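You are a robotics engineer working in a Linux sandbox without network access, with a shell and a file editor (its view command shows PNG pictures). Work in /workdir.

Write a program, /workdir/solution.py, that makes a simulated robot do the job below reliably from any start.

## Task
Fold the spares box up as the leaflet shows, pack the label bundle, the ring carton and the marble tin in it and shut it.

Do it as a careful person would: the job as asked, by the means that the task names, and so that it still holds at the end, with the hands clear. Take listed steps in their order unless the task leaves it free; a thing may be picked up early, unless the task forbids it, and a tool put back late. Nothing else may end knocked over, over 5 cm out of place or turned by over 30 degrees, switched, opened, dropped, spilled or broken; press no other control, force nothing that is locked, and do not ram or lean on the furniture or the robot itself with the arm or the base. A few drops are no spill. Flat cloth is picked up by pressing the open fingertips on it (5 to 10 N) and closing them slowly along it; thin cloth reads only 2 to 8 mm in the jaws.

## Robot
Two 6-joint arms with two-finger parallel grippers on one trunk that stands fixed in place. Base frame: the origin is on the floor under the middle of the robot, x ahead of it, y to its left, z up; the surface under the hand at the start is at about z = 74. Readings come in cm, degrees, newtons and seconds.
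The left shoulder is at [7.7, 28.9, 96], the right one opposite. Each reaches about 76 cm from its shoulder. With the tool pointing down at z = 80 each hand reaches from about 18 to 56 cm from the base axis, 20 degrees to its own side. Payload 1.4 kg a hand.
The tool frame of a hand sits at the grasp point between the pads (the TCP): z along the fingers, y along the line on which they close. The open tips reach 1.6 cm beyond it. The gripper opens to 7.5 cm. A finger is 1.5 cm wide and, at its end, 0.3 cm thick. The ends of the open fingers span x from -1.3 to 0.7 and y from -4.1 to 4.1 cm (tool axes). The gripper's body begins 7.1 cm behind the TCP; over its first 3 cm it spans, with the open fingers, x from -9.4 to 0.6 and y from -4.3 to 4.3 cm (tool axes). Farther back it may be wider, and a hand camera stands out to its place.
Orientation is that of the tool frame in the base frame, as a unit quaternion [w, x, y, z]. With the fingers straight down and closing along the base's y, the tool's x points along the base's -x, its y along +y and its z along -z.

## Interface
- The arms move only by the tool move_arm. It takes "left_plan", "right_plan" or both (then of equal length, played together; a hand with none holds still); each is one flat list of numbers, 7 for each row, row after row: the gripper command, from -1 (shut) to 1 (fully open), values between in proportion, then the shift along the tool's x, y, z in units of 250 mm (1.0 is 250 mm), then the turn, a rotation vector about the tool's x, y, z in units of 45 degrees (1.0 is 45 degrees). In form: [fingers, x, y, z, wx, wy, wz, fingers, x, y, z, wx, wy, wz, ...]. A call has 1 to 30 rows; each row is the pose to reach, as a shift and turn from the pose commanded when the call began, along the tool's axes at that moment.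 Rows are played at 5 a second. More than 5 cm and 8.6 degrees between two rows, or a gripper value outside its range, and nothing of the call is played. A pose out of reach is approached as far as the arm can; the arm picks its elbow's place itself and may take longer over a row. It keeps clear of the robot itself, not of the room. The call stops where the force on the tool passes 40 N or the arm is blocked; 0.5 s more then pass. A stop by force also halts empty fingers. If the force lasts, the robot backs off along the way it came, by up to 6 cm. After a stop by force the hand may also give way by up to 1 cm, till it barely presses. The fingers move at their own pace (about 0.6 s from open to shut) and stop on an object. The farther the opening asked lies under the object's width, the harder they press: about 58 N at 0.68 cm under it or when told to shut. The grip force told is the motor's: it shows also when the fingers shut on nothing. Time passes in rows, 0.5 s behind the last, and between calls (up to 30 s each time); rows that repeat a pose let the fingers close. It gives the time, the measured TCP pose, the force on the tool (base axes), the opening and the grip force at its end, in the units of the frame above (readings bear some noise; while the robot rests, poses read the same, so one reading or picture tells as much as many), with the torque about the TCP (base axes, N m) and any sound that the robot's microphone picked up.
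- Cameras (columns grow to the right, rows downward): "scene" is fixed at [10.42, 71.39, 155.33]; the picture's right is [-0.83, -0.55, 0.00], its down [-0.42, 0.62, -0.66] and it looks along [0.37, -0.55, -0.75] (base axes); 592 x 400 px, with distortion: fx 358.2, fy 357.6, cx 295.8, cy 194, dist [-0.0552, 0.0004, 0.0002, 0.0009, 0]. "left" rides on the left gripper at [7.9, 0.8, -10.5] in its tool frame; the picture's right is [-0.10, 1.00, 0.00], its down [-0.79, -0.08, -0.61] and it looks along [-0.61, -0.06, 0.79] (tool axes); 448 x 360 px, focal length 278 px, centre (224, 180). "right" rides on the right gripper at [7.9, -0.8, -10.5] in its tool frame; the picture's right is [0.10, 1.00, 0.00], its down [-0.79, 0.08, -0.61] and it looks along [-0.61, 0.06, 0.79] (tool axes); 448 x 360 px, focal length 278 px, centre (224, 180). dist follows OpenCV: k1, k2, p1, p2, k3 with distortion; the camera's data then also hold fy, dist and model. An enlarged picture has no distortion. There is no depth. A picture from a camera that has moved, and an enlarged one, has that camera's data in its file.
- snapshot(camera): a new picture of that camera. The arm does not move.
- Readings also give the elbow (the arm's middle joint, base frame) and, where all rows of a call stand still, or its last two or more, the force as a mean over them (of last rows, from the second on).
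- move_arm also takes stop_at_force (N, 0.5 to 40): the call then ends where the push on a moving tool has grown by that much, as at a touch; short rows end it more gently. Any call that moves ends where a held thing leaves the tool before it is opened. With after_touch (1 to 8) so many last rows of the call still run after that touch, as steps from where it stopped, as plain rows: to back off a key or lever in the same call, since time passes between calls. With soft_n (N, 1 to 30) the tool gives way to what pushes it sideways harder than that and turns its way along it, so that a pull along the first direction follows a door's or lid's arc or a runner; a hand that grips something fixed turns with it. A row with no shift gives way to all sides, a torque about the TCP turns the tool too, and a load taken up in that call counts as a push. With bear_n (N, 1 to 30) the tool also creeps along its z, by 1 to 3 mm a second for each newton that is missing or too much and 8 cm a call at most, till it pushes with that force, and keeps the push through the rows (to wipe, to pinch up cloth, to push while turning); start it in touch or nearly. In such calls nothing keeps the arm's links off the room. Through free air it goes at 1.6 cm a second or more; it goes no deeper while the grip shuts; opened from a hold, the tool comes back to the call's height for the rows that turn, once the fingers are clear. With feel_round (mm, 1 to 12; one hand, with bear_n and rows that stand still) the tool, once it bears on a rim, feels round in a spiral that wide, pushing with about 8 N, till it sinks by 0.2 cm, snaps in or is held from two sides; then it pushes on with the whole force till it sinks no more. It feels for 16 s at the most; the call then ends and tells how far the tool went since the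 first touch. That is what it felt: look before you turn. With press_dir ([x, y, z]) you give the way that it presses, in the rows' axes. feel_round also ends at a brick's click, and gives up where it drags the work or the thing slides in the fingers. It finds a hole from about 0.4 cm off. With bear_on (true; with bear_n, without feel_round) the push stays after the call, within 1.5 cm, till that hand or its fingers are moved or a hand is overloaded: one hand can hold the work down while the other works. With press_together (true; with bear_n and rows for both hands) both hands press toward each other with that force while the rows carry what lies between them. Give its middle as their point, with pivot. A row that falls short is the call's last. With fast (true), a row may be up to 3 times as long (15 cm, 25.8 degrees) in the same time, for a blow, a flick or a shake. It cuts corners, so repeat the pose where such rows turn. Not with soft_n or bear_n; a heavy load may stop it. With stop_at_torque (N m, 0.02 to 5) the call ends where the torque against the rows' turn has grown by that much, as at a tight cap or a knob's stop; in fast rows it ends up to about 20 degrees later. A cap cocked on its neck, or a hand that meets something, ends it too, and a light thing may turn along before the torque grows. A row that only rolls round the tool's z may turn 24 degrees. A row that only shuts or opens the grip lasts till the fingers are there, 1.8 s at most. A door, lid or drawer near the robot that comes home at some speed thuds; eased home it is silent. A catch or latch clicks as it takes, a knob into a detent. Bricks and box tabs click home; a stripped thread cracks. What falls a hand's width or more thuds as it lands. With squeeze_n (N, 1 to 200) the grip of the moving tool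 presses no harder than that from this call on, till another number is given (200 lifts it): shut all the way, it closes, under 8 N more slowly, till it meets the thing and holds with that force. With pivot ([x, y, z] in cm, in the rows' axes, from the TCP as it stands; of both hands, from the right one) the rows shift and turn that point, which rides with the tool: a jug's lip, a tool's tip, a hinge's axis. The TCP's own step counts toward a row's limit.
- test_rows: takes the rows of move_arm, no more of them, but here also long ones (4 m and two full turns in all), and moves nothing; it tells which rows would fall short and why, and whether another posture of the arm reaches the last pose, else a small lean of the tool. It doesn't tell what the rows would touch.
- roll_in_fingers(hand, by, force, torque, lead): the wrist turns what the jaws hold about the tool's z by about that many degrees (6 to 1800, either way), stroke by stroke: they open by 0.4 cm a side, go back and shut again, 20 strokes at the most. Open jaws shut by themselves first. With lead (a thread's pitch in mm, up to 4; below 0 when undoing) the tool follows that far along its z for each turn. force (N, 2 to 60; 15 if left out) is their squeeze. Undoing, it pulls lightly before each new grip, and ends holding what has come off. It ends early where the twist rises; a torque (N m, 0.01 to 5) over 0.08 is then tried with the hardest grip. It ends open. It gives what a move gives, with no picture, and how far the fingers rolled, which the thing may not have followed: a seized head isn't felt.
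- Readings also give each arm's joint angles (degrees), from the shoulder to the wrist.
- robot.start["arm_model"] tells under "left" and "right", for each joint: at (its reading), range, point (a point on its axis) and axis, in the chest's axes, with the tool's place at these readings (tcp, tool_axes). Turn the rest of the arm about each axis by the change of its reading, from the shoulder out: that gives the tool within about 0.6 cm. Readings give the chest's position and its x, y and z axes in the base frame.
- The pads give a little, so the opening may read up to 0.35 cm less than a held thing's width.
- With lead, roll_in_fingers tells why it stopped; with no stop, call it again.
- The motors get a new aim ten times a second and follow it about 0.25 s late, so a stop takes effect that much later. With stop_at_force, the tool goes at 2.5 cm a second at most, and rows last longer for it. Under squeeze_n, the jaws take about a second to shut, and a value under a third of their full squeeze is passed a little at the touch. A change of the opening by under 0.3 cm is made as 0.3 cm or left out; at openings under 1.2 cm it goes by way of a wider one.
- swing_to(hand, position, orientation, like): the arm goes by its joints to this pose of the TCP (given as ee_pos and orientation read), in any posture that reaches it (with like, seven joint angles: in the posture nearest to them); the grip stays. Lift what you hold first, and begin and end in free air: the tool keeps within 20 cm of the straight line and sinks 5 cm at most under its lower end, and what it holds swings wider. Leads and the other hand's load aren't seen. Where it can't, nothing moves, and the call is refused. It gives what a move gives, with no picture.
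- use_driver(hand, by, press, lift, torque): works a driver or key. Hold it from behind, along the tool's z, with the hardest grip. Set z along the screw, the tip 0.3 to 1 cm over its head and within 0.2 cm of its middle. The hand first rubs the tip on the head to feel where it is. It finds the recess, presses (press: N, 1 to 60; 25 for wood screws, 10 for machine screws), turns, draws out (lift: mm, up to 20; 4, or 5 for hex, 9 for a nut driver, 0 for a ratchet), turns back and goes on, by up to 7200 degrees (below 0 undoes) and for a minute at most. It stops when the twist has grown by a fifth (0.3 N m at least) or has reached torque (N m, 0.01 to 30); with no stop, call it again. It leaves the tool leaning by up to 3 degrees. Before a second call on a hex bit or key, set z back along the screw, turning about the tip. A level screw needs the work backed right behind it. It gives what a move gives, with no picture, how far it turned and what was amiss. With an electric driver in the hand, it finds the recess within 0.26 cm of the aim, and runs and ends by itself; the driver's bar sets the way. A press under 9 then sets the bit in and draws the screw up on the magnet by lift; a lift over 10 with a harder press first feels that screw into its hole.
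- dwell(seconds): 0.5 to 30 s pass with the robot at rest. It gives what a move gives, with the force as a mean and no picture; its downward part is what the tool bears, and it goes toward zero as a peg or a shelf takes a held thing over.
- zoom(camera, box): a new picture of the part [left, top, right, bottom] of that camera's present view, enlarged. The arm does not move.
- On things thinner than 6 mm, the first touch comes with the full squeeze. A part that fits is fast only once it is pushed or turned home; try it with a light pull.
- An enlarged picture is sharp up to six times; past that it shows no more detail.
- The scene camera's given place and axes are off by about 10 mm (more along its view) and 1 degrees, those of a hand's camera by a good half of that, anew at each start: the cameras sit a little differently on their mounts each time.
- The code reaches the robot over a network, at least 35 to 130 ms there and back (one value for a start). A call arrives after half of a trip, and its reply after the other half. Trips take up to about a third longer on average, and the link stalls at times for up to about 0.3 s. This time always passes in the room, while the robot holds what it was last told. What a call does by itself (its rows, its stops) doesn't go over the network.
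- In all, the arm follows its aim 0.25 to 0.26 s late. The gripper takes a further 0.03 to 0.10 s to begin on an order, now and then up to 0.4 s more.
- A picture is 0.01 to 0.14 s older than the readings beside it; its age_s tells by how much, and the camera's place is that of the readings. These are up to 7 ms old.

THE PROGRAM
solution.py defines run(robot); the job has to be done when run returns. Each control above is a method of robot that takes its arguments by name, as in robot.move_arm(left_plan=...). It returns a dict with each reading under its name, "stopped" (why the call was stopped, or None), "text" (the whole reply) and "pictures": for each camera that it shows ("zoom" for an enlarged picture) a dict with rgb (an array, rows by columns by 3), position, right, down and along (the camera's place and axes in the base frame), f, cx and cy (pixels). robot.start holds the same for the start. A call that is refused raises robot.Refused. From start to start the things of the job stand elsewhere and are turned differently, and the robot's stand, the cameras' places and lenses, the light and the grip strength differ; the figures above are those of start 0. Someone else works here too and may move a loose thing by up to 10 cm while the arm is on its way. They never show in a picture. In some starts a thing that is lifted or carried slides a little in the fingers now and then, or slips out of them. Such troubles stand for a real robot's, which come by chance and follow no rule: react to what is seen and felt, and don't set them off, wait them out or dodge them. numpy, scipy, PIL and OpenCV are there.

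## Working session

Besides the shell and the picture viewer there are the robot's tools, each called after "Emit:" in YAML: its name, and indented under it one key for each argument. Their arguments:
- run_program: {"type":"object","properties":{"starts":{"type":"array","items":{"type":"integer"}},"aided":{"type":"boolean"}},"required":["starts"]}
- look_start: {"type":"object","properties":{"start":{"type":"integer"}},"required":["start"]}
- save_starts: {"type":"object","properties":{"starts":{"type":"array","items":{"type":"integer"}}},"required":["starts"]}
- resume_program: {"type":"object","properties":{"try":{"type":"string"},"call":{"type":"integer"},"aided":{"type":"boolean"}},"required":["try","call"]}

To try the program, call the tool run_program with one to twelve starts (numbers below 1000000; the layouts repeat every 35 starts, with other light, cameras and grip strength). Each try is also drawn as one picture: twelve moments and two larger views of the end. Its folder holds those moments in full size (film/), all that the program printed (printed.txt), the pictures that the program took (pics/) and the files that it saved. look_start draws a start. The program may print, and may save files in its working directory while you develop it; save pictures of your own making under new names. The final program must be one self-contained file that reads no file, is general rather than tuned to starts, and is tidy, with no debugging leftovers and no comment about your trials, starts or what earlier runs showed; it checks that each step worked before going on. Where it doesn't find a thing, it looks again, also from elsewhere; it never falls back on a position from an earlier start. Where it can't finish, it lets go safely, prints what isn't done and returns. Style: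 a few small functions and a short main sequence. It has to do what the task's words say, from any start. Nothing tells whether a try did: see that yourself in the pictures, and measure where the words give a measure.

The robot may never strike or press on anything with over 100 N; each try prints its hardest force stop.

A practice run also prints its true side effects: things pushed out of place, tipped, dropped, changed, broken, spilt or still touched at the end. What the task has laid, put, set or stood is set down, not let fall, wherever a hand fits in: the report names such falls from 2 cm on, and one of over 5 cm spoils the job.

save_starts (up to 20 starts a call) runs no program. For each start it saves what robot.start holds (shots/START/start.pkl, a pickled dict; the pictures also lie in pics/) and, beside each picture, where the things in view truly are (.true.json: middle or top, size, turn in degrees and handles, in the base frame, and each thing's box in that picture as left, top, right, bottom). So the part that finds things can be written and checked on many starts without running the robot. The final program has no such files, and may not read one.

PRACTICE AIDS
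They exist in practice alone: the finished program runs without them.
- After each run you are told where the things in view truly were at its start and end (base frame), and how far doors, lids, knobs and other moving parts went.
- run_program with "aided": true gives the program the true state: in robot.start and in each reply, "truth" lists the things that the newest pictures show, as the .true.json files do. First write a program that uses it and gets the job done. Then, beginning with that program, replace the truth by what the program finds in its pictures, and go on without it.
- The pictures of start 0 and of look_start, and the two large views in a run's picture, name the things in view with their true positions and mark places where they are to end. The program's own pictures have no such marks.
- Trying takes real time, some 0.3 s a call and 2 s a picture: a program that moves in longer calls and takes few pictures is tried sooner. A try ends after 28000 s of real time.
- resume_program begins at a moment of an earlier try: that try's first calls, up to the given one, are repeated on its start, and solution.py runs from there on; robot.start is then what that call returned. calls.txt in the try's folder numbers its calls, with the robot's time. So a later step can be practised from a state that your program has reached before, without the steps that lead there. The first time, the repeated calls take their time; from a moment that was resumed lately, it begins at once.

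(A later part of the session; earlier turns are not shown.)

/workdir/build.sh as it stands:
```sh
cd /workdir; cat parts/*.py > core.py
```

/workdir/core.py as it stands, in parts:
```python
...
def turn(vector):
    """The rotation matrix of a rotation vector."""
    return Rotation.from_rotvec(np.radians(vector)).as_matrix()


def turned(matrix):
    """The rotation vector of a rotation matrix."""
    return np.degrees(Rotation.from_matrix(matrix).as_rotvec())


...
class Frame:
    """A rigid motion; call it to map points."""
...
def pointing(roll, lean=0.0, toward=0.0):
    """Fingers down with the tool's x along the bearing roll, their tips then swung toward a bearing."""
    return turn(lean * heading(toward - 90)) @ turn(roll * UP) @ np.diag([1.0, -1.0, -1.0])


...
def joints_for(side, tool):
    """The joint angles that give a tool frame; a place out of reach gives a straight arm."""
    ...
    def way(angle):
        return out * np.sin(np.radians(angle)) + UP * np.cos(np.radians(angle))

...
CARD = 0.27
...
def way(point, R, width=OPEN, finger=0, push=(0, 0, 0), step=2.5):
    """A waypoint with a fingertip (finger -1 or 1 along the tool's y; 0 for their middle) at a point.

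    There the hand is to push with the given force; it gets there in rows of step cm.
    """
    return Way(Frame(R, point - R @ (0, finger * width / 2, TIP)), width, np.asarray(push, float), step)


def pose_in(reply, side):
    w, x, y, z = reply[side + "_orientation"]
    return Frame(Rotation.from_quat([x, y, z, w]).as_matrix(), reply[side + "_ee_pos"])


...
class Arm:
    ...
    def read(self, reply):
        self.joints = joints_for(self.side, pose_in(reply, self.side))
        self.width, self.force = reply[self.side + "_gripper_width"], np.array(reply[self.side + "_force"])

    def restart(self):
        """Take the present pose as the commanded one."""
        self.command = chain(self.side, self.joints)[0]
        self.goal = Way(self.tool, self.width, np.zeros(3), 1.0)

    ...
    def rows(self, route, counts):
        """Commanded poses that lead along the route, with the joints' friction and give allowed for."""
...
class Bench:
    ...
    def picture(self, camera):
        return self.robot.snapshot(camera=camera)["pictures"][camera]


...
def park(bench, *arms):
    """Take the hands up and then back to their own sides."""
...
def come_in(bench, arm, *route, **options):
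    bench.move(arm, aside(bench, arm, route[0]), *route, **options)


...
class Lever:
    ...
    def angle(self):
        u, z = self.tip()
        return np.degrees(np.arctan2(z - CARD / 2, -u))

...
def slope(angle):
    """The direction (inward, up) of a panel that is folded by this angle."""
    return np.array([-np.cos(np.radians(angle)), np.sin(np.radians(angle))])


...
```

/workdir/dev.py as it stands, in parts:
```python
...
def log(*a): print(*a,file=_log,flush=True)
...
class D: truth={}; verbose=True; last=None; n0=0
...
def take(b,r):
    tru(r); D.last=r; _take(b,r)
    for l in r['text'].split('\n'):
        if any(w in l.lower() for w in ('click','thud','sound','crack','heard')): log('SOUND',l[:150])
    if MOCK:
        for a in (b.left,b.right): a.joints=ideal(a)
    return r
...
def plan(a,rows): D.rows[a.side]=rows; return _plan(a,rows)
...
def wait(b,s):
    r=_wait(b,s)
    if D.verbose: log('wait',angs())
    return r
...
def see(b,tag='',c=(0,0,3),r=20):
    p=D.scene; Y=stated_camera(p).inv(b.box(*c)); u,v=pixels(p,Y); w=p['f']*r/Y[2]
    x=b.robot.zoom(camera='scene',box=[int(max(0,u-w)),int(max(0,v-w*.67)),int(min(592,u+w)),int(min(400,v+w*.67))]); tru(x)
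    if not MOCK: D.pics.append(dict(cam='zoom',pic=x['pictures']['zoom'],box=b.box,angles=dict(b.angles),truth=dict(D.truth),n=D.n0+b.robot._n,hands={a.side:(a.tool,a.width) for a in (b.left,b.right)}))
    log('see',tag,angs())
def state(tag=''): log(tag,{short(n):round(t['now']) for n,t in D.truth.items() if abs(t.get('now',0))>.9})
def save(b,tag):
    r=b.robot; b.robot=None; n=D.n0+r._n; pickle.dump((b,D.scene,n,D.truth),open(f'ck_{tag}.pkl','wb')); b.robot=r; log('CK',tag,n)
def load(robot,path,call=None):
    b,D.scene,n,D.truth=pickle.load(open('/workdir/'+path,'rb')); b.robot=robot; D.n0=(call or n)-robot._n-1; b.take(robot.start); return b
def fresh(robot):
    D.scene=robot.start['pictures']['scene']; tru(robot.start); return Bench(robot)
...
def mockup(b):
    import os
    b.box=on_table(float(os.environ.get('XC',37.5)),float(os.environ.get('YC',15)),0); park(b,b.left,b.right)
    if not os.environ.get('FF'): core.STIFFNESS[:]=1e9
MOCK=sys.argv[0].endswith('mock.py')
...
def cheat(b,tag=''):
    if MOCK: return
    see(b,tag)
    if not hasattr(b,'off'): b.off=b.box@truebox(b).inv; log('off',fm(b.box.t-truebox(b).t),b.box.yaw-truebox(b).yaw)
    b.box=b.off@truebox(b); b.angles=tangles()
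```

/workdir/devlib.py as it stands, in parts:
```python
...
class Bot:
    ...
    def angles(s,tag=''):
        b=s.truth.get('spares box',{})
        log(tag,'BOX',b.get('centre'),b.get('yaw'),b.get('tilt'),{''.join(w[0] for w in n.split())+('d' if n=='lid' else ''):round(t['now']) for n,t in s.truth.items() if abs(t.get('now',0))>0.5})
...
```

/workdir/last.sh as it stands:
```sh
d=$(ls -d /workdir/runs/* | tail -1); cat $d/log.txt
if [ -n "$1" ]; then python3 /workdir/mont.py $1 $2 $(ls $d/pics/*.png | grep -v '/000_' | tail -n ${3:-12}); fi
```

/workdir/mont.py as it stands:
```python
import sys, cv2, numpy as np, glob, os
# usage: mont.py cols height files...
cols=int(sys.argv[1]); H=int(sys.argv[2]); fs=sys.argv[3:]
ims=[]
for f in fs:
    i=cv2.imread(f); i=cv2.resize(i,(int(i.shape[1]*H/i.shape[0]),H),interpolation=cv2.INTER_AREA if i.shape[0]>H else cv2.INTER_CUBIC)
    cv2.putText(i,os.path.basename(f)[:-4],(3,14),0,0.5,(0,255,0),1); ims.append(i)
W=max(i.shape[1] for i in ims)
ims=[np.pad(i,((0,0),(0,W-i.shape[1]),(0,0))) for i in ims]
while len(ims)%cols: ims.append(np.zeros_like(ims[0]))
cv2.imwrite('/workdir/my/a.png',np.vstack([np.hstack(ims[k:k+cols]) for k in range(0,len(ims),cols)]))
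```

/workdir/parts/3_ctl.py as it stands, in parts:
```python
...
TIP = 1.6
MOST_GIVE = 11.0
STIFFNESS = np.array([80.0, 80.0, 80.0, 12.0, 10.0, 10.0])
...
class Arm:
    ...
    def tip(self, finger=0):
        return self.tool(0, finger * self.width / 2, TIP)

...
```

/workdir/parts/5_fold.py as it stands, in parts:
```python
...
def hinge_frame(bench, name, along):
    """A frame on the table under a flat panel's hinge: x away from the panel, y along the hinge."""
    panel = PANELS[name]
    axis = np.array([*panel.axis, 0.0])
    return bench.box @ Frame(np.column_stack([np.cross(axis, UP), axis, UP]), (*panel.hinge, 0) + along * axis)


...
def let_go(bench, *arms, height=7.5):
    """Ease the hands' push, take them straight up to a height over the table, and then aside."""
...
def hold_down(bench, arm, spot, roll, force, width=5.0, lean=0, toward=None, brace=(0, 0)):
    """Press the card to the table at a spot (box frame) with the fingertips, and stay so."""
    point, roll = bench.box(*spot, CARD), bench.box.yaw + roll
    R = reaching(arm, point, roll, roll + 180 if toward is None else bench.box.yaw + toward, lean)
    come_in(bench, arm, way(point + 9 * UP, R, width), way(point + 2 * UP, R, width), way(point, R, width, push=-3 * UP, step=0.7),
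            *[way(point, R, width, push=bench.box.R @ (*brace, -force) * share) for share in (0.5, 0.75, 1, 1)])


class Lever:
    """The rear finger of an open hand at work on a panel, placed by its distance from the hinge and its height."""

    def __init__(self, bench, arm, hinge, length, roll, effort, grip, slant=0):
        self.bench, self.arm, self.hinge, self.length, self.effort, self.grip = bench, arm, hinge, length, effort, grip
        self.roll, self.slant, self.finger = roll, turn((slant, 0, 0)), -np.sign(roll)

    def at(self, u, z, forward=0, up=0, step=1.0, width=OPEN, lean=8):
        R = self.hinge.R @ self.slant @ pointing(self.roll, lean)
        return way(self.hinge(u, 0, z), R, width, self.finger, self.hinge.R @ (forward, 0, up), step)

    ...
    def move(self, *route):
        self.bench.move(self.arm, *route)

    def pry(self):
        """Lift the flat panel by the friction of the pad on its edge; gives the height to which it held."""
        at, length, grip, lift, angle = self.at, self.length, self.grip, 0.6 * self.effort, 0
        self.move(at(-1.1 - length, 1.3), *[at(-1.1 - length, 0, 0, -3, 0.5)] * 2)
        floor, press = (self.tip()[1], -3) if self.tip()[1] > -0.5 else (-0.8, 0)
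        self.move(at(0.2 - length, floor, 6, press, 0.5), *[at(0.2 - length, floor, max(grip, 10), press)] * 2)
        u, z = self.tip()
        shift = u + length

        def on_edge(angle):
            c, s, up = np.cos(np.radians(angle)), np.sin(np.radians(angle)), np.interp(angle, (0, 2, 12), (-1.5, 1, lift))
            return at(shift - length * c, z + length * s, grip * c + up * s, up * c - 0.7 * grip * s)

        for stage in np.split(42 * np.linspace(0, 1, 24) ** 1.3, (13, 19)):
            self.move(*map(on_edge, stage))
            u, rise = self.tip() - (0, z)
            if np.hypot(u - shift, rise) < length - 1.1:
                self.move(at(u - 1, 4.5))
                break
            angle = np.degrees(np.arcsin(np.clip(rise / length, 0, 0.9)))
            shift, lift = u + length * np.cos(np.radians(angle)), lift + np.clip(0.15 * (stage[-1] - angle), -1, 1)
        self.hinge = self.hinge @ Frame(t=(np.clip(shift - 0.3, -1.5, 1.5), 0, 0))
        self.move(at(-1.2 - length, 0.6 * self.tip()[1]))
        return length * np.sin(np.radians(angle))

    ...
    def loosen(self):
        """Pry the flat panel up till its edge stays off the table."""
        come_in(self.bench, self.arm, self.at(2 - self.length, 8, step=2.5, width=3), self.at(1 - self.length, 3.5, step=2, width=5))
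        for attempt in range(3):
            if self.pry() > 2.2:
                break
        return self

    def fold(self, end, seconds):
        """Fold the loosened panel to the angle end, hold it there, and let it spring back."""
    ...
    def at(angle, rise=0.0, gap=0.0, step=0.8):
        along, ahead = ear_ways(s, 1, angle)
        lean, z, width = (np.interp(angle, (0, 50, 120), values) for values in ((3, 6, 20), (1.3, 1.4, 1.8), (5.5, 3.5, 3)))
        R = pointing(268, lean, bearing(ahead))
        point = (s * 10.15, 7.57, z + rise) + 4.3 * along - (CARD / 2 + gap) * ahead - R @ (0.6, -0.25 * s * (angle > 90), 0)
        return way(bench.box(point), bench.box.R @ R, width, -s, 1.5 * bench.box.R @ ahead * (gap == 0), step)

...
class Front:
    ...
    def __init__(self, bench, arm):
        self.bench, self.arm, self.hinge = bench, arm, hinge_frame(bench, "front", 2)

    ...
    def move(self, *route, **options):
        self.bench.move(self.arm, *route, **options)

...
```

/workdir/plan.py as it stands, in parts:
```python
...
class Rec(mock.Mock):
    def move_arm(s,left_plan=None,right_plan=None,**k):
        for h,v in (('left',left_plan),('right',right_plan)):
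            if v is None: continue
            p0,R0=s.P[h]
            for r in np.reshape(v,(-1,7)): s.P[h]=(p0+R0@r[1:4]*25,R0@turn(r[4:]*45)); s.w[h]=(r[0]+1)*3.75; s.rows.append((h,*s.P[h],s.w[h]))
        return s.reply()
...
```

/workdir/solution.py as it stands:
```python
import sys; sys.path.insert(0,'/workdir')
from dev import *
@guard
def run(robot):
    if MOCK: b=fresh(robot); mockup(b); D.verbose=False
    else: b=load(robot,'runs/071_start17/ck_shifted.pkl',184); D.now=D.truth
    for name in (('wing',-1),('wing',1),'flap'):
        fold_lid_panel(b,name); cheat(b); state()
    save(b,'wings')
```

```bash
cd /workdir && cat > parts/6_lid.py <<'E'
def fold_lid_panel(bench, name):
    """Fold a wing or the flap right over onto the lid, so that it springs back to a little past square."""
    holding, along, *working = {
        ("wing", -1): (((1, 19), 190, 15, 0, 40, 80, (-2, 3)), 22.5, -90, 4.5, 9),
        ("wing", 1): (((-4, 17.5), 350, 16, 0, 15, 65, (3, 1)), -19.7, 90, 4.5, 9),
        "flap": (((-3, 19.5), 150, 16, 0, 35, 80, (0, 4)), -3, -90, 5.0, 10)}[name]
    lever = Lever(bench, bench.left, hinge_frame(bench, name, along), 4.45, *working)
    bench.move(bench.left, lever.at(-3, 10, step=3, width=3))
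    hold_down(bench, bench.right, *holding)
    lever.loosen().fold(174, 1)
    let_go(bench, bench.left, bench.right)
E
python3 - <<'E'
p='parts/5_fold.py'; s=open(p).read()
s=s.replace("def __init__(self, bench, arm, hinge, length, roll, effort, grip, slant=0):","def __init__(self, bench, arm, hinge, length, roll, effort, grip):")
s=s.replace("self.roll, self.slant, self.finger = roll, turn((slant, 0, 0)), -np.sign(roll)","self.roll, self.finger = roll, -np.sign(roll)")
s=s.replace("self.hinge.R @ self.slant @ pointing","self.hinge.R @ pointing")
s=s.replace("            if np.hypot(u - shift, rise) < length - 1.1:","            if np.hypot(min(u - shift, 0), rise) < length - 1.1 or u - shift > 1.5 - length * np.cos(np.radians(stage[-1])):")
open(p,'w').write(s)
E
sh build.sh; for y in 1 4 6; do YC=$y GAP=2.0 FF=1 python3 mock.py 17 | tail -20; done
```

```text
call 7 hands 2.0 4 cam wrist
call 8 hands 2.0 8 cam wrist
start 17 calls 52
start 17 calls 52
start 17 calls 52
```

```bash
cd /workdir && cat >> parts/6_lid.py <<'E'


class Lid:
    """The left hand at work on the back wall and the lid; places are (inward, up) from the wall's hinge."""

    def __init__(self, bench):
        self.bench, self.hinge = bench, hinge_frame(bench, "back", -1)

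    def at(self, place, lean, width=0, push=(0, 0), step=1.2):
        R = self.hinge.R @ pointing(-90, lean)
        return way(self.hinge(place[0], 0, place[1]), R, width, 0, self.hinge.R @ (push[0], 0, push[1]), step)

    def move(self, *route, **options):
        return self.bench.move(self.bench.left, *route, **options)

    @staticmethod
    def on_lid(angle, length):
        """A place on the lid when it has swung by this angle in all: the back wall goes first."""
        return (0, CARD / 2) + 5.29 * slope(min(angle, 90)) + length * slope(angle)

    def lift(self):
        """Raise the flat lid by its flap, so that it stays off the table."""
        def holding(angle, width=0, depth=2.2, step=1.2):
            place = self.on_lid(angle, 14.73) + depth * slope(100 + 0.7 * angle)
            return self.at(place, -10 - 0.7 * angle, width, 1.5 * slope(angle + 90) * (angle > 0), step)

        self.move(holding(0, 4, 9, 3), holding(0, 4))
        self.move(*[holding(0)] * 4, squeeze_n=25)
        self.move(*map(holding, (8, 16, 24, 32, 40, 48, 48)))
        self.move(*map(holding, (38, 28, 22)), *[holding(22, 4)] * 3, holding(22, 4, 8, 2))

    def behind(self, angle, force=2.0):
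        """The waypoint at which the shut fingers, from behind the lid, hold it at this angle."""
        stand_off = np.interp(angle, (20, 60, 90), (3.0, 1.2, 0.3))
        place = self.on_lid(angle, np.interp(angle, (20, 90, 170), (13.2, 12.2, 13.2))) - stand_off * slope(angle + 90)
        return self.at(place, np.interp(angle, (45, 90, 170), (45, 28, 0)), 0, force * slope(angle + 90))

    def get_behind(self, angle):
        start = self.behind(angle, 0)
        self.move(*[start._replace(tool=Frame(t=self.hinge.R @ shift) @ start.tool, step=2.5) for shift in ((-4, 0, 11), (-4, 0, 1))], start)


def hold_tray(bench):
    hold_down(bench, bench.right, (0, -1.5), 195, 15, 0, 25, 90, (0, 2))
E
cat > solution.py <<'E'
import sys; sys.path.insert(0,'/workdir')
from dev import *
@guard
def run(robot):
    if MOCK: b=fresh(robot); mockup(b); D.verbose=False
    else: b=load(robot,'runs/072_start17/ck_wings.pkl',236); D.now=D.truth
    fold_lid_panel(b,('wing',-1)); cheat(b); state()
    save(b,'wings')
    hold_tray(b)
    l=Lid(b); l.lift(); see(b,c=(0,12,6)); l.get_behind(12)
    for st in ((20,30,40),(50,60,70),(80,90),(100,110),(120,120)):
        l.move(*map(l.behind,st)); see(b,c=(0,8,8))
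    l.move(*[l.behind(a,0) for a in (100,80,60,45)]); let_go(b,b.left,b.right,height=24)
    cheat(b); state(); save(b,'raised')
E
sh build.sh; for y in 1 4 6; do YC=$y GAP=1.5 FF=1 python3 mock.py 17 | tail -20; done; tail -2 runs/072_start17/calls.txt; tail -2 tmp/log.txt
```

```text
call 22 limit left 1.0 16 [37. 20. 91.] [ 31.  41.  76.  87. 125.  39.]
start 17 calls 37
call 22 limit left 1.0 17 [37. 22. 92.] [ 29.  38.  79.  87. 128.  38.]
call 37 limit left 1.8 23 [ 36.  27. 101.] [-15.  22.  84.  86.  46. -21.]
start 17 calls 37
call 37 limit left 1.0 17 [ 37.  29. 100.] [-18.  24.  83.  87.  47. -25.]
start 17 calls 37
235 551.2 s move_arm
236 551.2 s zoom
 {}
CK raised 37
```

```bash
cd /workdir && python3 - <<'E'
p='parts/6_lid.py'; s=open(p).read()
s=s[:s.index('class Lid:')]+'''def on_lid(angle, length):
    """A place (inward, up from the back wall's hinge) on the lid when it has swung by this angle; the wall goes first."""
    return (0, CARD / 2) + 5.29 * slope(min(angle, 90)) + length * slope(angle)


def raise_lid(bench):
    """Stand the back wall and the lid up by the near wing, and let them spring back."""
    hinge = hinge_frame(bench, "back", -9.25)

    def holding(angle, width=0, rise=0, step=1.2, force=0):
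        (u, z), (forward, up) = on_lid(angle, 6.8) + 2.0 * slope(angle + 90), force * slope(angle + 90)
        R = hinge.R @ turn((0, -np.interp(angle, (30, 100), (0, 32)), 0)) @ pointing(180, 12, -90)
        return way(hinge(u, 0, z + rise), R, width, 0, hinge.R @ (forward, 0, up), step)

    bench.move(bench.left, holding(0, 4, 8, 3))
    hold_down(bench, bench.right, (4, -1.5), 270, 15, 0, 25, 90)
    bench.move(bench.left, holding(0, 4))
    bench.move(bench.left, *[holding(0)] * 4, squeeze_n=22)
    for stage in ((6, 14, 24, 36, 48), (60, 72, 84), (94, 100, 100)):
        bench.move(bench.left, *[holding(angle, force=2) for angle in stage])
        bench.picture("scene")
    bench.move(bench.left, *map(holding, (85, 70, 55)), *[holding(55, 4)] * 3, holding(55, 4, 7, 2))
    let_go(bench, bench.left, bench.right)


def shut_lid(bench):
    hinge = hinge_frame(bench, "back", 0)

    def behind(angle, force=2.0, shift=(0, 0), step=1.2):
        stand_off = np.interp(angle, (20, 60, 90, 170), (3.0, 1.2, 0.3, CARD / 2))
        u, z = on_lid(angle, np.interp(angle, (20, 90, 170), (13.2, 12.2, 13.2))) - stand_off * slope(angle + 90) + shift
        forward, up = force * slope(angle + 90)
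        return way(hinge(u, 0, z), hinge.R @ pointing(-90, np.interp(angle, (45, 90, 150), (45, 28, 20))), 0, 0, hinge.R @ (forward, 0, up), step)

    def stop(gap, z, step):
        return way(bench.box(0, -8.3 - gap, z), bench.box.R @ pointing(195, 35, 90), 0, step=step)

    come_in(bench, bench.right, stop(2.5, 9, 3), stop(0.2, 3.8, 1))
    bench.move(bench.left, behind(40, 0, (-4, 11), 3), behind(40, 0, (-3, 0), 2), behind(40, 0))
    for stage in ((50, 60, 70, 80, 90), (100, 110), (120, 130), (140, 145)):
        bench.move(bench.left, *map(behind, stage))
        bench.picture("scene")
    bench.move(bench.right, stop(3, 7, 1.5), stop(10, 11, 3))
    for stage in ((150, 155), (160, 165), (170, 175), (180, 180)):
        bench.move(bench.left, *map(behind, stage))
        bench.picture("scene")
    for force in (6, 12, 20):
        bench.move(bench.left, *[behind(180, force)] * 3)
        bench.picture("scene")
    bench.move(bench.left, behind(180, 8), behind(180, 0), behind(180, 0, (0, 2), 0.5), behind(180, 0, (0, 12), 2))
'''
open(p,'w').write(s)
E
cat > solution.py <<'E'
import sys; sys.path.insert(0,'/workdir')
from dev import *
@guard
def run(robot):
    if MOCK: b=fresh(robot); mockup(b); D.verbose=False
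    else: b=load(robot,'runs/072_start17/ck_wings.pkl',236); D.now=D.truth
    fold_lid_panel(b,('wing',-1)); cheat(b); state()
    save(b,'wings')
    raise_lid(b); park(b,b.left)
    cheat(b); state(); save(b,'raised')
    shut_lid(b); cheat(b); b.wait(5); cheat(b); state()
E
sh build.sh; for y in 1 4 6; do YC=$y GAP=1.5 FF=1 python3 mock.py 17 | tail -20; done; tail -2 tmp/log.txt
```

```text
start 17 calls 58
call 33 limit left 1.0 7 [38. 32. 96.] [-21.  33.  78.  87.  48. -30.]
start 17 calls 58
call 33 limit left 1.0 6 [37. 35. 96.] [-24.  30.  80.  87.  54. -27.]
start 17 calls 58
CK raised 31
 {}
```

Emit:
resume_program:
  try: "runs/072_start17"
  call: 236
  aided: true

```text
start 17: the program ran to its end; ended at 687 s after 70 calls; force stops 0; side effects: none; picture: runs/073_start17/film.png
truly, at the start (base frame, cm): spares box middle [37.7, 15.2, 74.1], turned -9.0 degrees; label bundle middle [38.2, -11.5, 74.9], turned -142.0 degrees; spares box inside top [37.8, 15.3, 74.3], turned -9.0 degrees; ring carton middle [27.7, -28.0, 75.0], turned -120.0 degrees; marble tin middle [27.5, -10.7, 75.0], turned -42.0 degrees; spares box back wall middle [39.4, 25.6, 74.1], turned to 0.0 degrees (shut 90.0, open 0.0); spares box left side middle [25.1, 17.2, 74.1], turned to 0.0 degrees (shut 90.0, open 0.0); spares box front wall middle [36.1, 4.7, 74.1], turned to -0.0 degrees (shut 90.0, open 0.0); spares box left back ear middle [26.7, 27.5, 74.1], turned to 0.0 degrees (shut 90.0, open 0.0); spares box wall top middle [35.6, 1.8, 74.1], turned to -0.0 degrees (shut 90.0, open 0.0); spares box right side middle [50.4, 13.2, 74.1], turned to 0.0 degrees (shut 90.0, open 0.0); spares box left front ear middle [23.4, 6.8, 74.1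], turned to -0.0 degrees (shut 90.0, open 0.0); spares box inner wall middle [35.1, -1.1, 74.1], turned to 0.0 degrees (shut 90.0, open 0.0); spares box right back ear middle [52.0, 23.6, 74.1], turned to 0.0 degrees (shut 90.0, open 0.0); spares box right front ear middle [48.7, 2.8, 74.1], turned to -0.0 degrees (shut 90.0, open 0.0); spares box lid middle [40.9, 35.6, 74.1], turned to 0.0 degrees (shut 90.0, open 0.0)
truly, at the end (base frame, cm): spares box middle [39.3, 5.2, 74.2], turned -2.0 degrees; label bundle middle [38.2, -11.5, 74.9], turned -142.0 degrees; spares box inside top [39.3, 5.4, 74.3], turned -2.0 degrees; ring carton middle [27.7, -28.0, 75.0], turned -120.0 degrees; marble tin middle [27.5, -10.7, 75.0], turned -42.0 degrees; spares box wall top middle [39.0, -2.4, 79.5], turned to 90.1 degrees (shut 90.0, open 0.0); spares box front wall middle [39.0, -2.7, 76.8], turned to 89.5 degrees (shut 90.0, open 0.0); spares box inner wall middle [39.0, -2.0, 76.8], turned to 89.2 degrees (shut 90.0, open 0.0); spares box right front ear middle [46.2, -2.7, 76.8], turned to 89.6 degrees (shut 90.0, open 0.0); spares box left side middle [29.1, 5.6, 76.8], turned to 89.2 degrees (shut 90.0, open 0.0); spares box right side middle [49.4, 4.8, 76.8], turned to 89.2 degrees (shut 90.0, open 0.0); spares box left back ear middle [32.3, 13.4, 76.8], turned to 81.9 degrees (shut 90.0, open 0.0); spares box right back ear middle [46.8, 12.8, 76.8], turned to 84.4 degrees (shut 90.0, open 0.0); spares box back wall middle [39.6, 15.8, 74.2], turned to 0.0 degrees (shut 90.0, open 0.0); spindle gear middle [38.9, -38.5, 77.5], turned -90.0 degrees; spindle gear middle [47.4, -38.5, 77.5], turned -90.0 degrees
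truly, parts that move: spares box back wall turns from 90 (shut) to 0 (open) degrees: 0 at the start, -0.1 to 0 on the way, 0 at the end; spares box left side turns from 90 (shut) to 0 (open) degrees: 0 at the start, 0 to 89.2 on the way, 89.2 at the end; spares box front wall turns from 90 (shut) to 0 (open) degrees: -0 at the start, -0 to 89.5 on the way, 89.5 at the end; spares box left back ear turns from 90 (shut) to 0 (open) degrees: 0 at the start, 0 to 82 on the way, 81.9 at the end; spares box wall top turns from 90 (shut) to 0 (open) degrees: -0 at the start, -0 to 90.1 on the way, 90.1 at the end; spares box right side turns from 90 (shut) to 0 (open) degrees: 0 at the start, 0 to 89.2 on the way, 89.2 at the end; spares box left front ear turns from 90 (shut) to 0 (open) degrees: -0 at the start, -0 to -0 on the way, -0 at the end; spares box inner wall turns from 90 (shut) to 0 (open) degrees: 0 at the start, 0 to 89.2 on the way, 89.2 at the end
```

```bash
cd /workdir && ./last.sh 4 260 16
```

```text
236 fold_lid_ l -11.3,22.6,10.0 e-0.1,0.1,-0.2 F2,0,0 w2.9 [37.9,4.6 1] wt=90 fw=90 iw=89 lf=100 rfe=90 lbe=82 ls=89 rlw=100
237 come_in r -0.2,18.8,-0.1 e-1.2,-0.2,-0.4 F-2,-8,18 w0.0 [37.9,4.7 1] rbe=84 rs=89
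238 come_in l -11.5,22.4,3.4 e-0.8,-0.1,-0.4 F-1,-2,1 w5.0 
239 pry l -12.7,22.5,0.2 e-1.1,0.0,-0.3 F-1,-1,13 w7.5 
240 pry l -10.0,22.9,0.5 e0.2,0.4,0.1 F-10,1,2 w7.5 [38.0,4.8 0] 
241 pry l -1.5,22.8,5.1 e8.3,0.3,3.3 F1,1,-1 w7.5 [38.4,5.0 0] 
242 pry l -1.9,22.7,4.9 e0.3,0.2,-0.1 F-2,1,0 w7.5 
243 pry l -11.9,22.5,2.9 e-0.3,-0.0,-0.2 F2,-1,-1 w7.5 
244 pry l -12.6,22.7,0.2 e-1.1,0.2,-0.3 F-0,0,9 w7.5 
245 pry l -8.9,22.9,0.7 e1.2,0.4,0.3 F-8,1,1 w7.5 [38.8,5.1 -1] llw=1
246 pry l -0.4,22.8,5.3 e8.3,0.3,3.4 F1,0,-1 w7.5 [38.9,5.1 -1] llw=0
247 pry l -0.7,22.6,5.0 e0.4,0.1,-0.0 F-2,0,0 w7.5 
248 pry l -10.5,22.5,3.2 e-0.2,-0.0,-0.0 F2,-1,-1 w7.5 
249 pry l -11.1,22.7,0.2 e-0.9,0.2,-0.3 F1,2,9 w7.5 
250 pry l -8.1,22.8,0.5 e0.9,0.3,0.1 F-9,0,3 w7.5 [39.2,5.1 -2] 
251 pry l -7.8,22.8,1.6 e0.0,0.3,-0.2 F-8,2,-5 w7.5 [39.2,5.2 -2] llw=15
252 pry l 0.7,22.7,5.8 e8.0,0.2,3.2 F1,-0,-3 w7.5 [39.3,5.2 -2] llw=0
253 pry l 0.3,22.7,5.0 e0.3,0.2,-0.1 F-2,1,0 w7.5 
254 pry l -9.8,22.5,3.0 e-0.4,0.0,-0.2 F2,-1,-1 w7.5 
255 fold l -2.3,22.5,5.2 e4.0,0.0,1.5 F0,1,-1 w3.0 
256 fold l -3.2,22.6,3.3 e0.8,0.1,0.1 F0,0,2 w3.0 
257 fold l -4.3,22.5,0.6 e-1.0,0.0,-0.4 F-1,0,6 w2.0 
258 fold l -4.2,22.5,0.6 e-0.9,0.0,-0.4 F-5,-0,4 w2.0 
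wait 
260 fold l -5.6,22.7,3.6 e0.2,0.2,-0.1 F-1,0,-2 w2.9 
261 let_go l -5.6,22.9,9.3 e-0.0,0.2,-0.1 F0,0,-2 w2.9 r 2.1,-16.3,9.6 e0.2,-0.1,-0.2 F2,1,-1 w0.0 
see  
 {'ls': 89, 'fw': 90, 'lbe': 82, 'wt': 90, 'rs': 89, 'lfe': 90, 'iw': 89, 'rbe': 84, 'rfe': 90, 'rlw': 100, 'lf': 100}
CK wings 262
263 raise_lid l -9.4,20.3,10.0 e-0.1,0.3,-0.1 F2,-1,0 w3.8 
264 come_in r 3.2,-2.0,-0.1 e-0.8,-0.5,-0.3 F-1,-2,19 w0.0 
265 raise_lid l -9.8,20.0,2.0 e-0.6,0.1,-0.2 F-1,-0,2 w3.8 
266 raise_lid l -9.2,20.0,1.9 e0.1,0.0,-0.2 F-1,1,-1 w1.5 
267 raise_lid l -8.9,14.0,10.6 e0.3,-0.5,0.2 F-0,0,-2 w0.0 
269 raise_lid l -9.2,6.4,12.6 e0.0,-0.8,0.2 F0,1,-1 w0.0 
271 raise_lid l -9.1,4.1,11.8 e0.1,-0.7,0.1 F0,-0,1 w0.0 
273 raise_lid l -9.0,13.4,18.1 e0.3,0.2,-0.1 F-0,0,-1 w4.0 
274 let_go l -9.2,13.6,18.3 e-0.2,0.3,0.2 F1,0,-1 w4.0 r 4.0,-16.5,9.3 e-0.0,-0.3,-0.2 F3,2,-0 w0.0 
275 park l -9.8,34.0,16.8 e-0.3,0.0,-0.2 F-3,-2,-1 w7.3 
see  
 {'ls': 89, 'fw': 90, 'lbe': 82, 'wt': 90, 'rs': 89, 'lfe': 90, 'iw': 89, 'rbe': 84, 'rfe': 90, 'rlw': 100, 'lf': 100}
CK raised 276
277 come_in r -0.6,-8.7,3.4 e-0.6,-0.2,-0.4 F-0,-1,2 w0.0 
278 shut_lid l -0.2,23.1,10.1 e-0.2,-0.1,-0.1 F4,2,-1 w0.0 
279 shut_lid l -0.1,7.2,18.0 e-0.1,-1.0,0.4 F-2,1,-1 w0.0 
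281 shut_lid l -0.2,3.3,17.1 e-0.2,-0.6,-0.2 F-4,1,-0 w0.0 
283 shut_lid l -0.2,-0.5,14.9 e-0.2,-0.4,-0.4 F-4,1,0 w0.0 
285 shut_lid l -0.3,-2.7,12.1 e-0.3,-0.2,-0.8 F-4,3,-1 w0.0 
287 shut_lid r 0.1,-18.4,10.9 e0.1,-0.1,-0.1 F-0,-0,-2 w0.0 
288 shut_lid l -0.1,-3.9,10.5 e-0.1,-0.1,-0.6 F-1,0,1 w0.0 
290 shut_lid l -0.1,-4.5,8.0 e-0.1,0.3,-1.0 F-0,1,2 w0.0 
292 shut_lid l -0.5,-4.6,5.5 e-0.5,0.6,-1.2 F0,-1,1 w0.0 
294 shut_lid l -0.1,-4.9,5.2 e-0.1,0.4,-0.4 F-0,-1,1 w0.0 
296 shut_lid l 0.0,-4.9,5.1 e0.0,0.4,-0.5 F-2,1,1 w0.0 
298 shut_lid l -0.1,-4.0,4.1 e-0.1,1.3,-1.5 F0,0,2 w0.0 
300 shut_lid l -1.6,-2.0,1.0 e-1.6,3.3,-4.5 F-0,-1,0 w0.0 
302 shut_lid l 0.3,-5.5,17.6 e0.3,-0.2,0.1 F0,1,-1 w0.0 
see  
wait 
see  
 {'ls': 89, 'fw': 90, 'lbe': 82, 'wt': 90, 'rs': 89, 'lfe': 90, 'iw': 89, 'rbe': 84, 'rfe': 90, 'rlw': 100, 'lf': 100}
```

```bash
cd /workdir && cat > solution.py <<'E'
import sys; sys.path.insert(0,'/workdir')
from dev import *
@guard
def run(robot):
    b=load(robot,'runs/072_start17/ck_wings.pkl',236); D.now=D.truth; core.MOST_GIVE=99; D.verbose=False
    for arm,h in ((b.right,((1, 19), 190, 10, 0, 40, 80, (-2, 3))),(b.right,((-3, 17), 350, 10, 0, 10, 70, (0, 0))),(b.left,((0, 2), 230, 10, 0, 30, 285, (0, 0)))):
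        if arm is b.right: park(b,b.left)
        hold_down(b,arm,*h); g=arm.goal
        try:
            for f in np.arange(12,32,1.5):
                w=g._replace(push=g.push*f/10); c0=arm.rows([w],[1]); c=c0[-1][0]
                r=b.take(robot.move_arm(**{arm.side+'_plan':arm.plan(c0*2)})); m=pose_in(r,arm.side)
                log(f,round(np.linalg.norm(c.t-m.t),1),round(np.linalg.norm(turned(c.R.T@m.R))),joints_for(arm.side,c)-arm.joints,arm.force,r['stopped'])
                if r['stopped']: arm.restart(); break
        except Exception as e: log(repr(e))
        let_go(b,arm); park(b,arm)
E
```

```text
(no output)
```

Emit:
resume_program:
  try: "runs/072_start17"
  call: 236
  aided: true

```text
start 17: the program ran to its end; ended at 631 s after 43 calls; force stops 0; side effects: none; picture: runs/074_start17/film.png
truly, at the start (base frame, cm): spares box middle [37.7, 15.2, 74.1], turned -9.0 degrees; label bundle middle [38.2, -11.5, 74.9], turned -142.0 degrees; spares box inside top [37.8, 15.3, 74.3], turned -9.0 degrees; ring carton middle [27.7, -28.0, 75.0], turned -120.0 degrees; marble tin middle [27.5, -10.7, 75.0], turned -42.0 degrees; spares box back wall middle [39.4, 25.6, 74.1], turned to 0.0 degrees (shut 90.0, open 0.0); spares box left side middle [25.1, 17.2, 74.1], turned to 0.0 degrees (shut 90.0, open 0.0); spares box front wall middle [36.1, 4.7, 74.1], turned to -0.0 degrees (shut 90.0, open 0.0); spares box left back ear middle [26.7, 27.5, 74.1], turned to 0.0 degrees (shut 90.0, open 0.0); spares box wall top middle [35.6, 1.8, 74.1], turned to -0.0 degrees (shut 90.0, open 0.0); spares box right side middle [50.4, 13.2, 74.1], turned to 0.0 degrees (shut 90.0, open 0.0); spares box left front ear middle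 [23.4, 6.8, 74.1], turned to -0.0 degrees (shut 90.0, open 0.0); spares box inner wall middle [35.1, -1.1, 74.1], turned to 0.0 degrees (shut 90.0, open 0.0); spares box right back ear middle [52.0, 23.6, 74.1], turned to 0.0 degrees (shut 90.0, open 0.0); spares box right front ear middle [48.7, 2.8, 74.1], turned to -0.0 degrees (shut 90.0, open 0.0); spares box lid middle [40.9, 35.6, 74.1], turned to 0.0 degrees (shut 90.0, open 0.0)
truly, at the end (base frame, cm): spares box middle [38.1, 4.7, 74.2], turned 0.0 degrees; label bundle middle [38.2, -11.5, 74.9], turned -142.0 degrees; ring carton middle [27.7, -28.0, 75.0], turned -120.0 degrees; marble tin middle [27.5, -10.7, 75.0], turned -42.0 degrees; spindle gear middle [38.9, -38.5, 77.5], turned -90.0 degrees; spares box lid flap middle [37.8, 32.3, 76.3], turned to 99.8 degrees (shut 90.0, open 0.0); filling nozzle middle [33.4, 53.0, 76.5], turned -90.0 degrees; big gear middle [29.4, -46.5, 77.0], turned -90.0 degrees; spindle gear middle [47.4, -38.5, 77.5], turned -90.0 degrees; spares box left lid wing middle [26.2, 25.5, 74.2], turned to 0.1 degrees (shut 90.0, open 0.0); filling nozzle middle [40.9, 53.0, 76.5], turned -90.0 degrees; spares box lid middle [37.9, 25.3, 74.2], turned to -0.0 degrees (shut 90.0, open 0.0); idler gear middle [40.4, -47.5, 75.4], turned -90.0 degrees; spares box right lid wing middle [47.2, 25.7, 76.2], turned to 99.9 degrees (shut 90.0, open 0.0); check valve middle [34.4, 61.5, 75.6], turned -90.0 degrees; filling nozzle middle [48.4, 53.0, 76.5], turned -90.0 degrees
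truly, parts that move: spares box back wall turns from 90 (shut) to 0 (open) degrees: 0 at the start, 0 to 0 on the way, 0 at the end; spares box left side turns from 90 (shut) to 0 (open) degrees: 0 at the start, 0 to 89.2 on the way, 89.2 at the end; spares box front wall turns from 90 (shut) to 0 (open) degrees: -0 at the start, -0 to 89.5 on the way, 89.5 at the end; spares box left back ear turns from 90 (shut) to 0 (open) degrees: 0 at the start, 0 to 82 on the way, 82 at the end; spares box wall top turns from 90 (shut) to 0 (open) degrees: -0 at the start, -0 to 90.1 on the way, 90.1 at the end; spares box right side turns from 90 (shut) to 0 (open) degrees: 0 at the start, 0 to 89.2 on the way, 89.2 at the end; spares box left front ear turns from 90 (shut) to 0 (open) degrees: -0 at the start, -0 to -0 on the way, -0 at the end; spares box inner wall turns from 90 (shut) to 0 (open) degrees: 0 at the start, 0 to 0 on the way, 0 at the end
```

```bash
cd /workdir && ./last.sh | cut -c1-150
```

```text
12.0 8.8 12 [ 1.37  5.32  2.17  3.68 -3.87 -0.22] [-0.5 -8.  12.7] None
13.5 8.4 11 [ 1.38  4.52  2.76  3.68 -3.77 -0.71] [-0.8 -6.7 12. ] None
15.0 9.8 14 [ 1.56  4.86  3.26  5.58 -3.86 -1.34] [ 4.4 -1.8 13.6] None
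16.5 12.0 16 [ 1.73  7.29  2.66  5.68 -4.04 -1.84] [-0.5 -8.3 16.1] None
18.0 12.5 17 [ 1.9   7.29  3.2   6.14 -4.17 -2.2 ] [ 3.3 -5.4 19. ] None
19.5 12.4 17 [ 2.14  6.73  3.47  6.79 -4.42 -2.29] [ 3.  -4.9 16.7] None
21.0 13.1 18 [ 2.35  7.22  3.16  7.89 -4.63 -2.67] [ 0.5 -7.5 16.4] None
22.5 15.8 21 [ 2.74  8.59  4.87  7.79 -4.92 -2.73] [ 1.1 -0.9  4.4] stopped in row 2 (right hand): the arm was blocked; the commanded pose is now the 
12.0 9.4 11 [-0.84  6.8   3.04  0.8   1.82  0.97] [-2.2 -0.9 20. ] None
13.5 9.4 11 [-0.82  7.03  2.77  0.67  2.21  0.83] [-3.1 -6.9 19.2] None
15.0 10.6 13 [-0.82  7.07  4.23  1.51  2.49  0.79] [-2.1 -1.6 21.8] None
16.5 11.6 15 [-0.85  8.13  3.78  2.52  2.84  0.74] [-2.7 -2.1 23.4] None
18.0 12.2 15 [-0.82  8.83  3.58  2.5   3.29  0.63] [-3.8 -4.6 23.6] None
19.5 12.5 16 [-0.85  8.58  4.14  3.09  3.36  0.44] [-2.3 -1.6 23.7] None
21.0 12.7 17 [-0.83  8.45  4.63  3.09  3.68  0.39] [-3.5 -4.8 23.7] None
22.5 12.7 18 [-0.84  7.77  5.    4.48  4.03  0.6 ] [-1.4  0.4 23. ] None
24.0 15.7 21 [-0.83 10.4   5.67  4.38  4.53  0.72] [-0.7 -0.8  5.2] stopped in row 2 (right hand): the arm was blocked (hand on something outside); th
12.0 5.2 11 [-0.52  4.51  0.06  1.09  9.43  1.76] [-5.6  6.  22.1] None
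13.5 5.8 12 [-0.51  4.77  0.6   1.   10.31  0.56] [-5.4  6.6 24.1] None
15.0 6.4 13 [-0.48  5.17  0.82  1.32 11.09  0.4 ] [-4.8  6.4 25.3] None
16.5 7.0 14 [-0.46  5.37  1.44  1.12 12.05  0.6 ] [-4.8  7.6 27.6] None
18.0 7.4 15 [-0.42  5.31  1.64  1.5  12.76  0.77] [-4.   6.6 26.6] None
19.5 7.9 16 [-0.4   5.57  1.76  2.   13.62  1.04] [-2.2  6.3 26.6] None
21.0 8.5 18 [-0.45  5.97  1.74  2.63 14.52  1.42] [-2.   5.4 27.5] None
22.5 9.0 19 [-0.43  6.19  1.86  3.05 15.41  1.7 ] [-2.7  5.4 28.9] None
24.0 8.9 19 [-0.4   5.47  2.08  3.51 16.18  1.73] [-1.8  4.5 27.3] None
25.5 9.7 21 [-0.43  6.11  2.28  3.87 17.1   1.97] [-1.7  4.7 29.1] None
27.0 9.8 22 [-0.43  5.86  2.25  4.42 17.97  1.8 ] [-2.2  4.2 28.4] None
28.5 10.3 23 [-0.46  5.89  2.69  4.53 18.79  1.8 ] [-2.6  3.8 28.1] None
30.0 10.6 24 [-0.46  6.06  2.74  4.83 19.69  1.95] [-1.5  3.  28.8] None
31.5 11.3 25 [-0.4   6.42  3.    5.12 20.49  1.96] [-1.7  3.  31.6] None
```

```bash
cd /workdir && python3 - <<'E'
p='parts/5_fold.py'; s=open(p).read()
s=s.replace("floor, press = (self.tip()[1], -3) if self.tip()[1] > -0.5 else (-0.8, 0)","floor, press = (self.tip()[1] - 0.4, -3) if self.tip()[1] > -0.5 else (-1.2, 0)")
open(p,'w').write(s)
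p='parts/6_lid.py'; s=open(p).read()
s=s.replace('(((1, 19), 190, 15, 0, 40, 80, (-2, 3)), 22.5, -90, 4.5, 9)','(((1, 19.5), 190, 17.5, 0, 38, 80, (-4, 3)), 22, -90, 4.5, 11)')
open(p,'w').write(s)
E
sed -i 's/MOST_GIVE = 11.0/MOST_GIVE = 12.0/' parts/3_ctl.py
cat > solution.py <<'E'
import sys; sys.path.insert(0,'/workdir')
from dev import *
@guard
def run(robot):
    if MOCK: b=fresh(robot); mockup(b); D.verbose=False
    else: b=load(robot,'runs/072_start17/ck_wings.pkl',236); D.now=D.truth
    fold_lid_panel(b,('wing',-1)); cheat(b); state()
    save(b,'wings')
    if not MOCK and b.angles['wing',-1]<90: return
    raise_lid(b); park(b,b.left)
    cheat(b); state(); save(b,'raised')
    shut_lid(b); cheat(b); b.wait(5); cheat(b); state()
E
sh build.sh; for y in 1 4 6; do YC=$y GAP=1.8 FF=1 python3 mock.py 17 | tail -20; done; tail -2 tmp/log.txt
```

```text
call 7 hands -0.2 4 cam wrist
call 8 hands -0.3 0 cam wrist
call 9 hands 0.5 0 cam wrist
call 10 hands 0.7 0 cam wrist
call 11 hands 1.5 0 cam fore
call 12 hands 1.4 8 cam fore
call 13 hands 1.5 2 cam fore
start 17 calls 58
call 7 hands 0.3 5 cam wrist
call 8 hands 0.2 0 cam wrist
call 9 hands 0.9 0 cam wrist
call 10 hands 1.2 0 cam wrist
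call 12 hands 1.6 18 cam wrist
call 13 hands 1.8 4 cam fore
call 33 limit left 1.0 7 [38. 32. 96.] [-21.  33.  78.  87.  48. -30.]
start 17 calls 58
call 7 hands 1.4 4 cam wrist
call 8 hands 1.4 0 cam wrist
call 33 limit left 1.0 6 [37. 35. 96.] [-24.  30.  80.  87.  54. -27.]
start 17 calls 58
CK raised 31
 {}
```

```bash
cd /workdir && python3 - <<'E'
p='parts/5_fold.py'; s=open(p).read()
s=s.replace("def __init__(self, bench, arm, hinge, length, roll, effort, grip):","def __init__(self, bench, arm, hinge, length, roll, effort, grip, slant=0):")
s=s.replace("self.roll, self.finger = roll, -np.sign(roll)","self.roll, self.slant, self.finger = roll, turn((slant, 0, 0)), -np.sign(roll)")
s=s.replace("R = self.hinge.R @ pointing(self.roll, lean)","R = self.hinge.R @ self.slant @ pointing(self.roll, lean)")
open(p,'w').write(s)
p='parts/6_lid.py'; s=open(p).read()
s=s.replace('22, -90, 4.5, 11)','22, -90, 4.5, 11, -14)')
open(p,'w').write(s)
E
sh build.sh; for y in 1 4 6; do YC=$y GAP=2.2 FF=1 python3 mock.py 17 | tail -20; done; tail -2 tmp/log.txt
```

```text
start 17 calls 58
call 33 limit left 1.0 7 [38. 32. 96.] [-21.  33.  78.  87.  48. -30.]
start 17 calls 58
call 33 limit left 1.0 6 [37. 35. 96.] [-24.  30.  80.  87.  54. -27.]
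start 17 calls 58
CK raised 31
 {}
```

Emit:
resume_program:
  try: "runs/072_start17"
  call: 236
  aided: true

```text
start 17: the program ran to its end; ended at 618 s after 27 calls; force stops 0; side effects: none; picture: runs/075_start17/film.png
truly, at the start (base frame, cm): spares box middle [37.7, 15.2, 74.1], turned -9.0 degrees; label bundle middle [38.2, -11.5, 74.9], turned -142.0 degrees; spares box inside top [37.8, 15.3, 74.3], turned -9.0 degrees; ring carton middle [27.7, -28.0, 75.0], turned -120.0 degrees; marble tin middle [27.5, -10.7, 75.0], turned -42.0 degrees; spares box back wall middle [39.4, 25.6, 74.1], turned to 0.0 degrees (shut 90.0, open 0.0); spares box left side middle [25.1, 17.2, 74.1], turned to 0.0 degrees (shut 90.0, open 0.0); spares box front wall middle [36.1, 4.7, 74.1], turned to -0.0 degrees (shut 90.0, open 0.0); spares box left back ear middle [26.7, 27.5, 74.1], turned to 0.0 degrees (shut 90.0, open 0.0); spares box wall top middle [35.6, 1.8, 74.1], turned to -0.0 degrees (shut 90.0, open 0.0); spares box right side middle [50.4, 13.2, 74.1], turned to 0.0 degrees (shut 90.0, open 0.0); spares box left front ear middle [23.4, 6.8, 74.1], turned to -0.0 degrees (shut 90.0, open 0.0); spares box inner wall middle [35.1, -1.1, 74.1], turned to 0.0 degrees (shut 90.0, open 0.0); spares box right back ear middle [52.0, 23.6, 74.1], turned to 0.0 degrees (shut 90.0, open 0.0); spares box right front ear middle [48.7, 2.8, 74.1], turned to -0.0 degrees (shut 90.0, open 0.0); spares box lid middle [40.9, 35.6, 74.1], turned to 0.0 degrees (shut 90.0, open 0.0)
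truly, at the end (base frame, cm): spares box middle [38.1, 5.7, 74.2], turned -4.0 degrees; label bundle middle [38.2, -11.5, 74.9], turned -142.0 degrees; spares box inside top [38.1, 5.9, 74.3], turned -4.0 degrees; ring carton middle [27.7, -28.0, 75.0], turned -120.0 degrees; marble tin middle [27.5, -10.7, 75.0], turned -42.0 degrees; spares box left lid wing middle [27.8, 27.4, 74.2], turned to 0.0 degrees (shut 90.0, open 0.0); spares box wall top middle [37.5, -1.9, 79.5], turned to 90.1 degrees (shut 90.0, open 0.0); spares box front wall middle [37.5, -2.2, 76.8], turned to 89.5 degrees (shut 90.0, open 0.0); spares box lid flap middle [40.0, 33.3, 76.3], turned to 99.1 degrees (shut 90.0, open 0.0); spares box lid middle [39.5, 26.3, 74.1], turned to 0.0 degrees (shut 90.0, open 0.0); spares box left back ear middle [31.3, 14.2, 76.8], turned to 81.9 degrees (shut 90.0, open 0.0); spares box back wall middle [38.8, 16.3, 74.2], turned to -0.1 degrees (shut 90.0, open 0.0); spares box right lid wing middle [48.8, 26.0, 76.2], turned to 99.9 degrees (shut 90.0, open 0.0); spares box right side middle [48.2, 5.0, 76.8], turned to 89.2 degrees (shut 90.0, open 0.0); spares box left side middle [27.9, 6.4, 76.8], turned to 89.2 degrees (shut 90.0, open 0.0); spares box right back ear middle [45.9, 13.0, 76.8], turned to 84.4 degrees (shut 90.0, open 0.0)
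truly, parts that move: spares box back wall turns from 90 (shut) to 0 (open) degrees: 0 at the start, -0.1 to 0 on the way, -0.1 at the end; spares box left side turns from 90 (shut) to 0 (open) degrees: 0 at the start, 0 to 89.2 on the way, 89.2 at the end; spares box front wall turns from 90 (shut) to 0 (open) degrees: -0 at the start, -0 to 89.5 on the way, 89.5 at the end; spares box left back ear turns from 90 (shut) to 0 (open) degrees: 0 at the start, 0 to 82 on the way, 81.9 at the end; spares box wall top turns from 90 (shut) to 0 (open) degrees: -0 at the start, -0 to 90.1 on the way, 90.1 at the end; spares box right side turns from 90 (shut) to 0 (open) degrees: 0 at the start, 0 to 89.2 on the way, 89.2 at the end; spares box left front ear turns from 90 (shut) to 0 (open) degrees: -0 at the start, -0 to -0 on the way, -0 at the end; spares box inner wall turns from 90 (shut) to 0 (open) degrees: 0 at the start, 0 to 0 on the way, 0 at the end
```

```bash
cd /workdir && ./last.sh 4 260 16
```

```text
236 fold_lid_ l -11.2,22.2,10.0 e-0.0,0.1,-0.2 F1,-1,0 w2.9 [37.9,4.6 1] wt=90 fw=90 lf=100 lbe=82 ls=89 rlw=100 rs=89 rbe=84
238 come_in r -0.3,19.2,-0.1 e-1.3,-0.3,-0.4 F3,-6,18 w0.0 
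239 come_in l -11.3,22.0,3.6 e-0.7,-0.1,-0.2 F0,-1,2 w5.0 
240 pry l -12.5,21.1,0.9 e-1.0,-1.0,0.4 F-2,-2,8 w7.5 lf=113
241 pry l -9.8,21.9,0.7 e0.5,-0.3,0.2 F-12,-3,6 w7.5 [37.9,5.2 -1] lf=117
242 pry l -0.3,24.0,5.2 e9.2,1.9,3.2 F1,1,-2 w7.5 [38.2,5.5 -2] lf=100
243 pry l -0.7,22.3,4.9 e0.3,0.1,-0.1 F-3,-0,1 w7.5 
244 pry l -11.5,21.9,3.0 e-0.3,-0.2,-0.1 F2,-1,-0 w7.5 
245 pry l -12.0,21.9,0.5 e-0.8,-0.2,-0.0 F-1,2,9 w7.5 
246 pry l -10.9,22.1,0.3 e-1.1,0.0,0.1 F-16,2,13 w7.5 [38.0,5.6 -3] 
247 pry l -2.2,23.6,5.0 e8.5,1.5,3.1 F-0,0,-2 w7.5 [38.0,5.7 -4] 
248 pry l -2.6,22.3,4.9 e0.3,0.2,-0.1 F-2,0,0 w7.5 
249 pry l -12.7,22.0,2.9 e-0.3,-0.1,-0.2 F2,1,-2 w7.5 
250 pry l -13.2,21.8,0.5 e-0.8,-0.3,-0.0 F-1,3,11 w7.5 
251 pry l -11.8,22.1,0.3 e-0.8,-0.0,0.1 F-13,1,12 w7.5 
252 pry l -3.2,23.6,4.9 e8.5,1.5,3.0 F2,-0,-2 w7.5 [38.1,5.7 -4] 
253 pry l -3.5,22.3,4.8 e0.3,0.1,-0.2 F-2,0,0 w7.5 
254 pry l -13.6,22.2,2.9 e-0.3,0.1,-0.2 F3,-0,-2 w7.5 
255 fold l -6.5,22.6,4.9 e3.6,0.6,1.2 F1,1,-1 w3.0 
256 fold l -7.1,22.4,3.1 e0.8,0.3,-0.0 F-0,1,2 w3.0 
257 fold l -8.0,22.0,0.8 e-0.8,-0.1,-0.2 F-3,3,9 w2.0 
258 fold l -8.0,21.9,0.8 e-0.8,-0.2,-0.2 F-6,3,13 w2.0 
wait 
260 fold l -9.3,22.2,3.7 e0.4,0.2,-0.1 F-0,-0,-2 w2.9 
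261 let_go l -7.1,22.4,9.4 e-0.1,0.1,-0.1 F-2,1,0 w2.9 r 1.6,-16.4,9.6 e0.2,-0.2,-0.2 F3,1,0 w0.0 
see  
 {'ls': 89, 'fw': 90, 'lbe': 82, 'wt': 90, 'rs': 89, 'lfe': 90, 'iw': 89, 'rbe': 84, 'rfe': 90, 'rlw': 100, 'lf': 99}
CK wings 262
```

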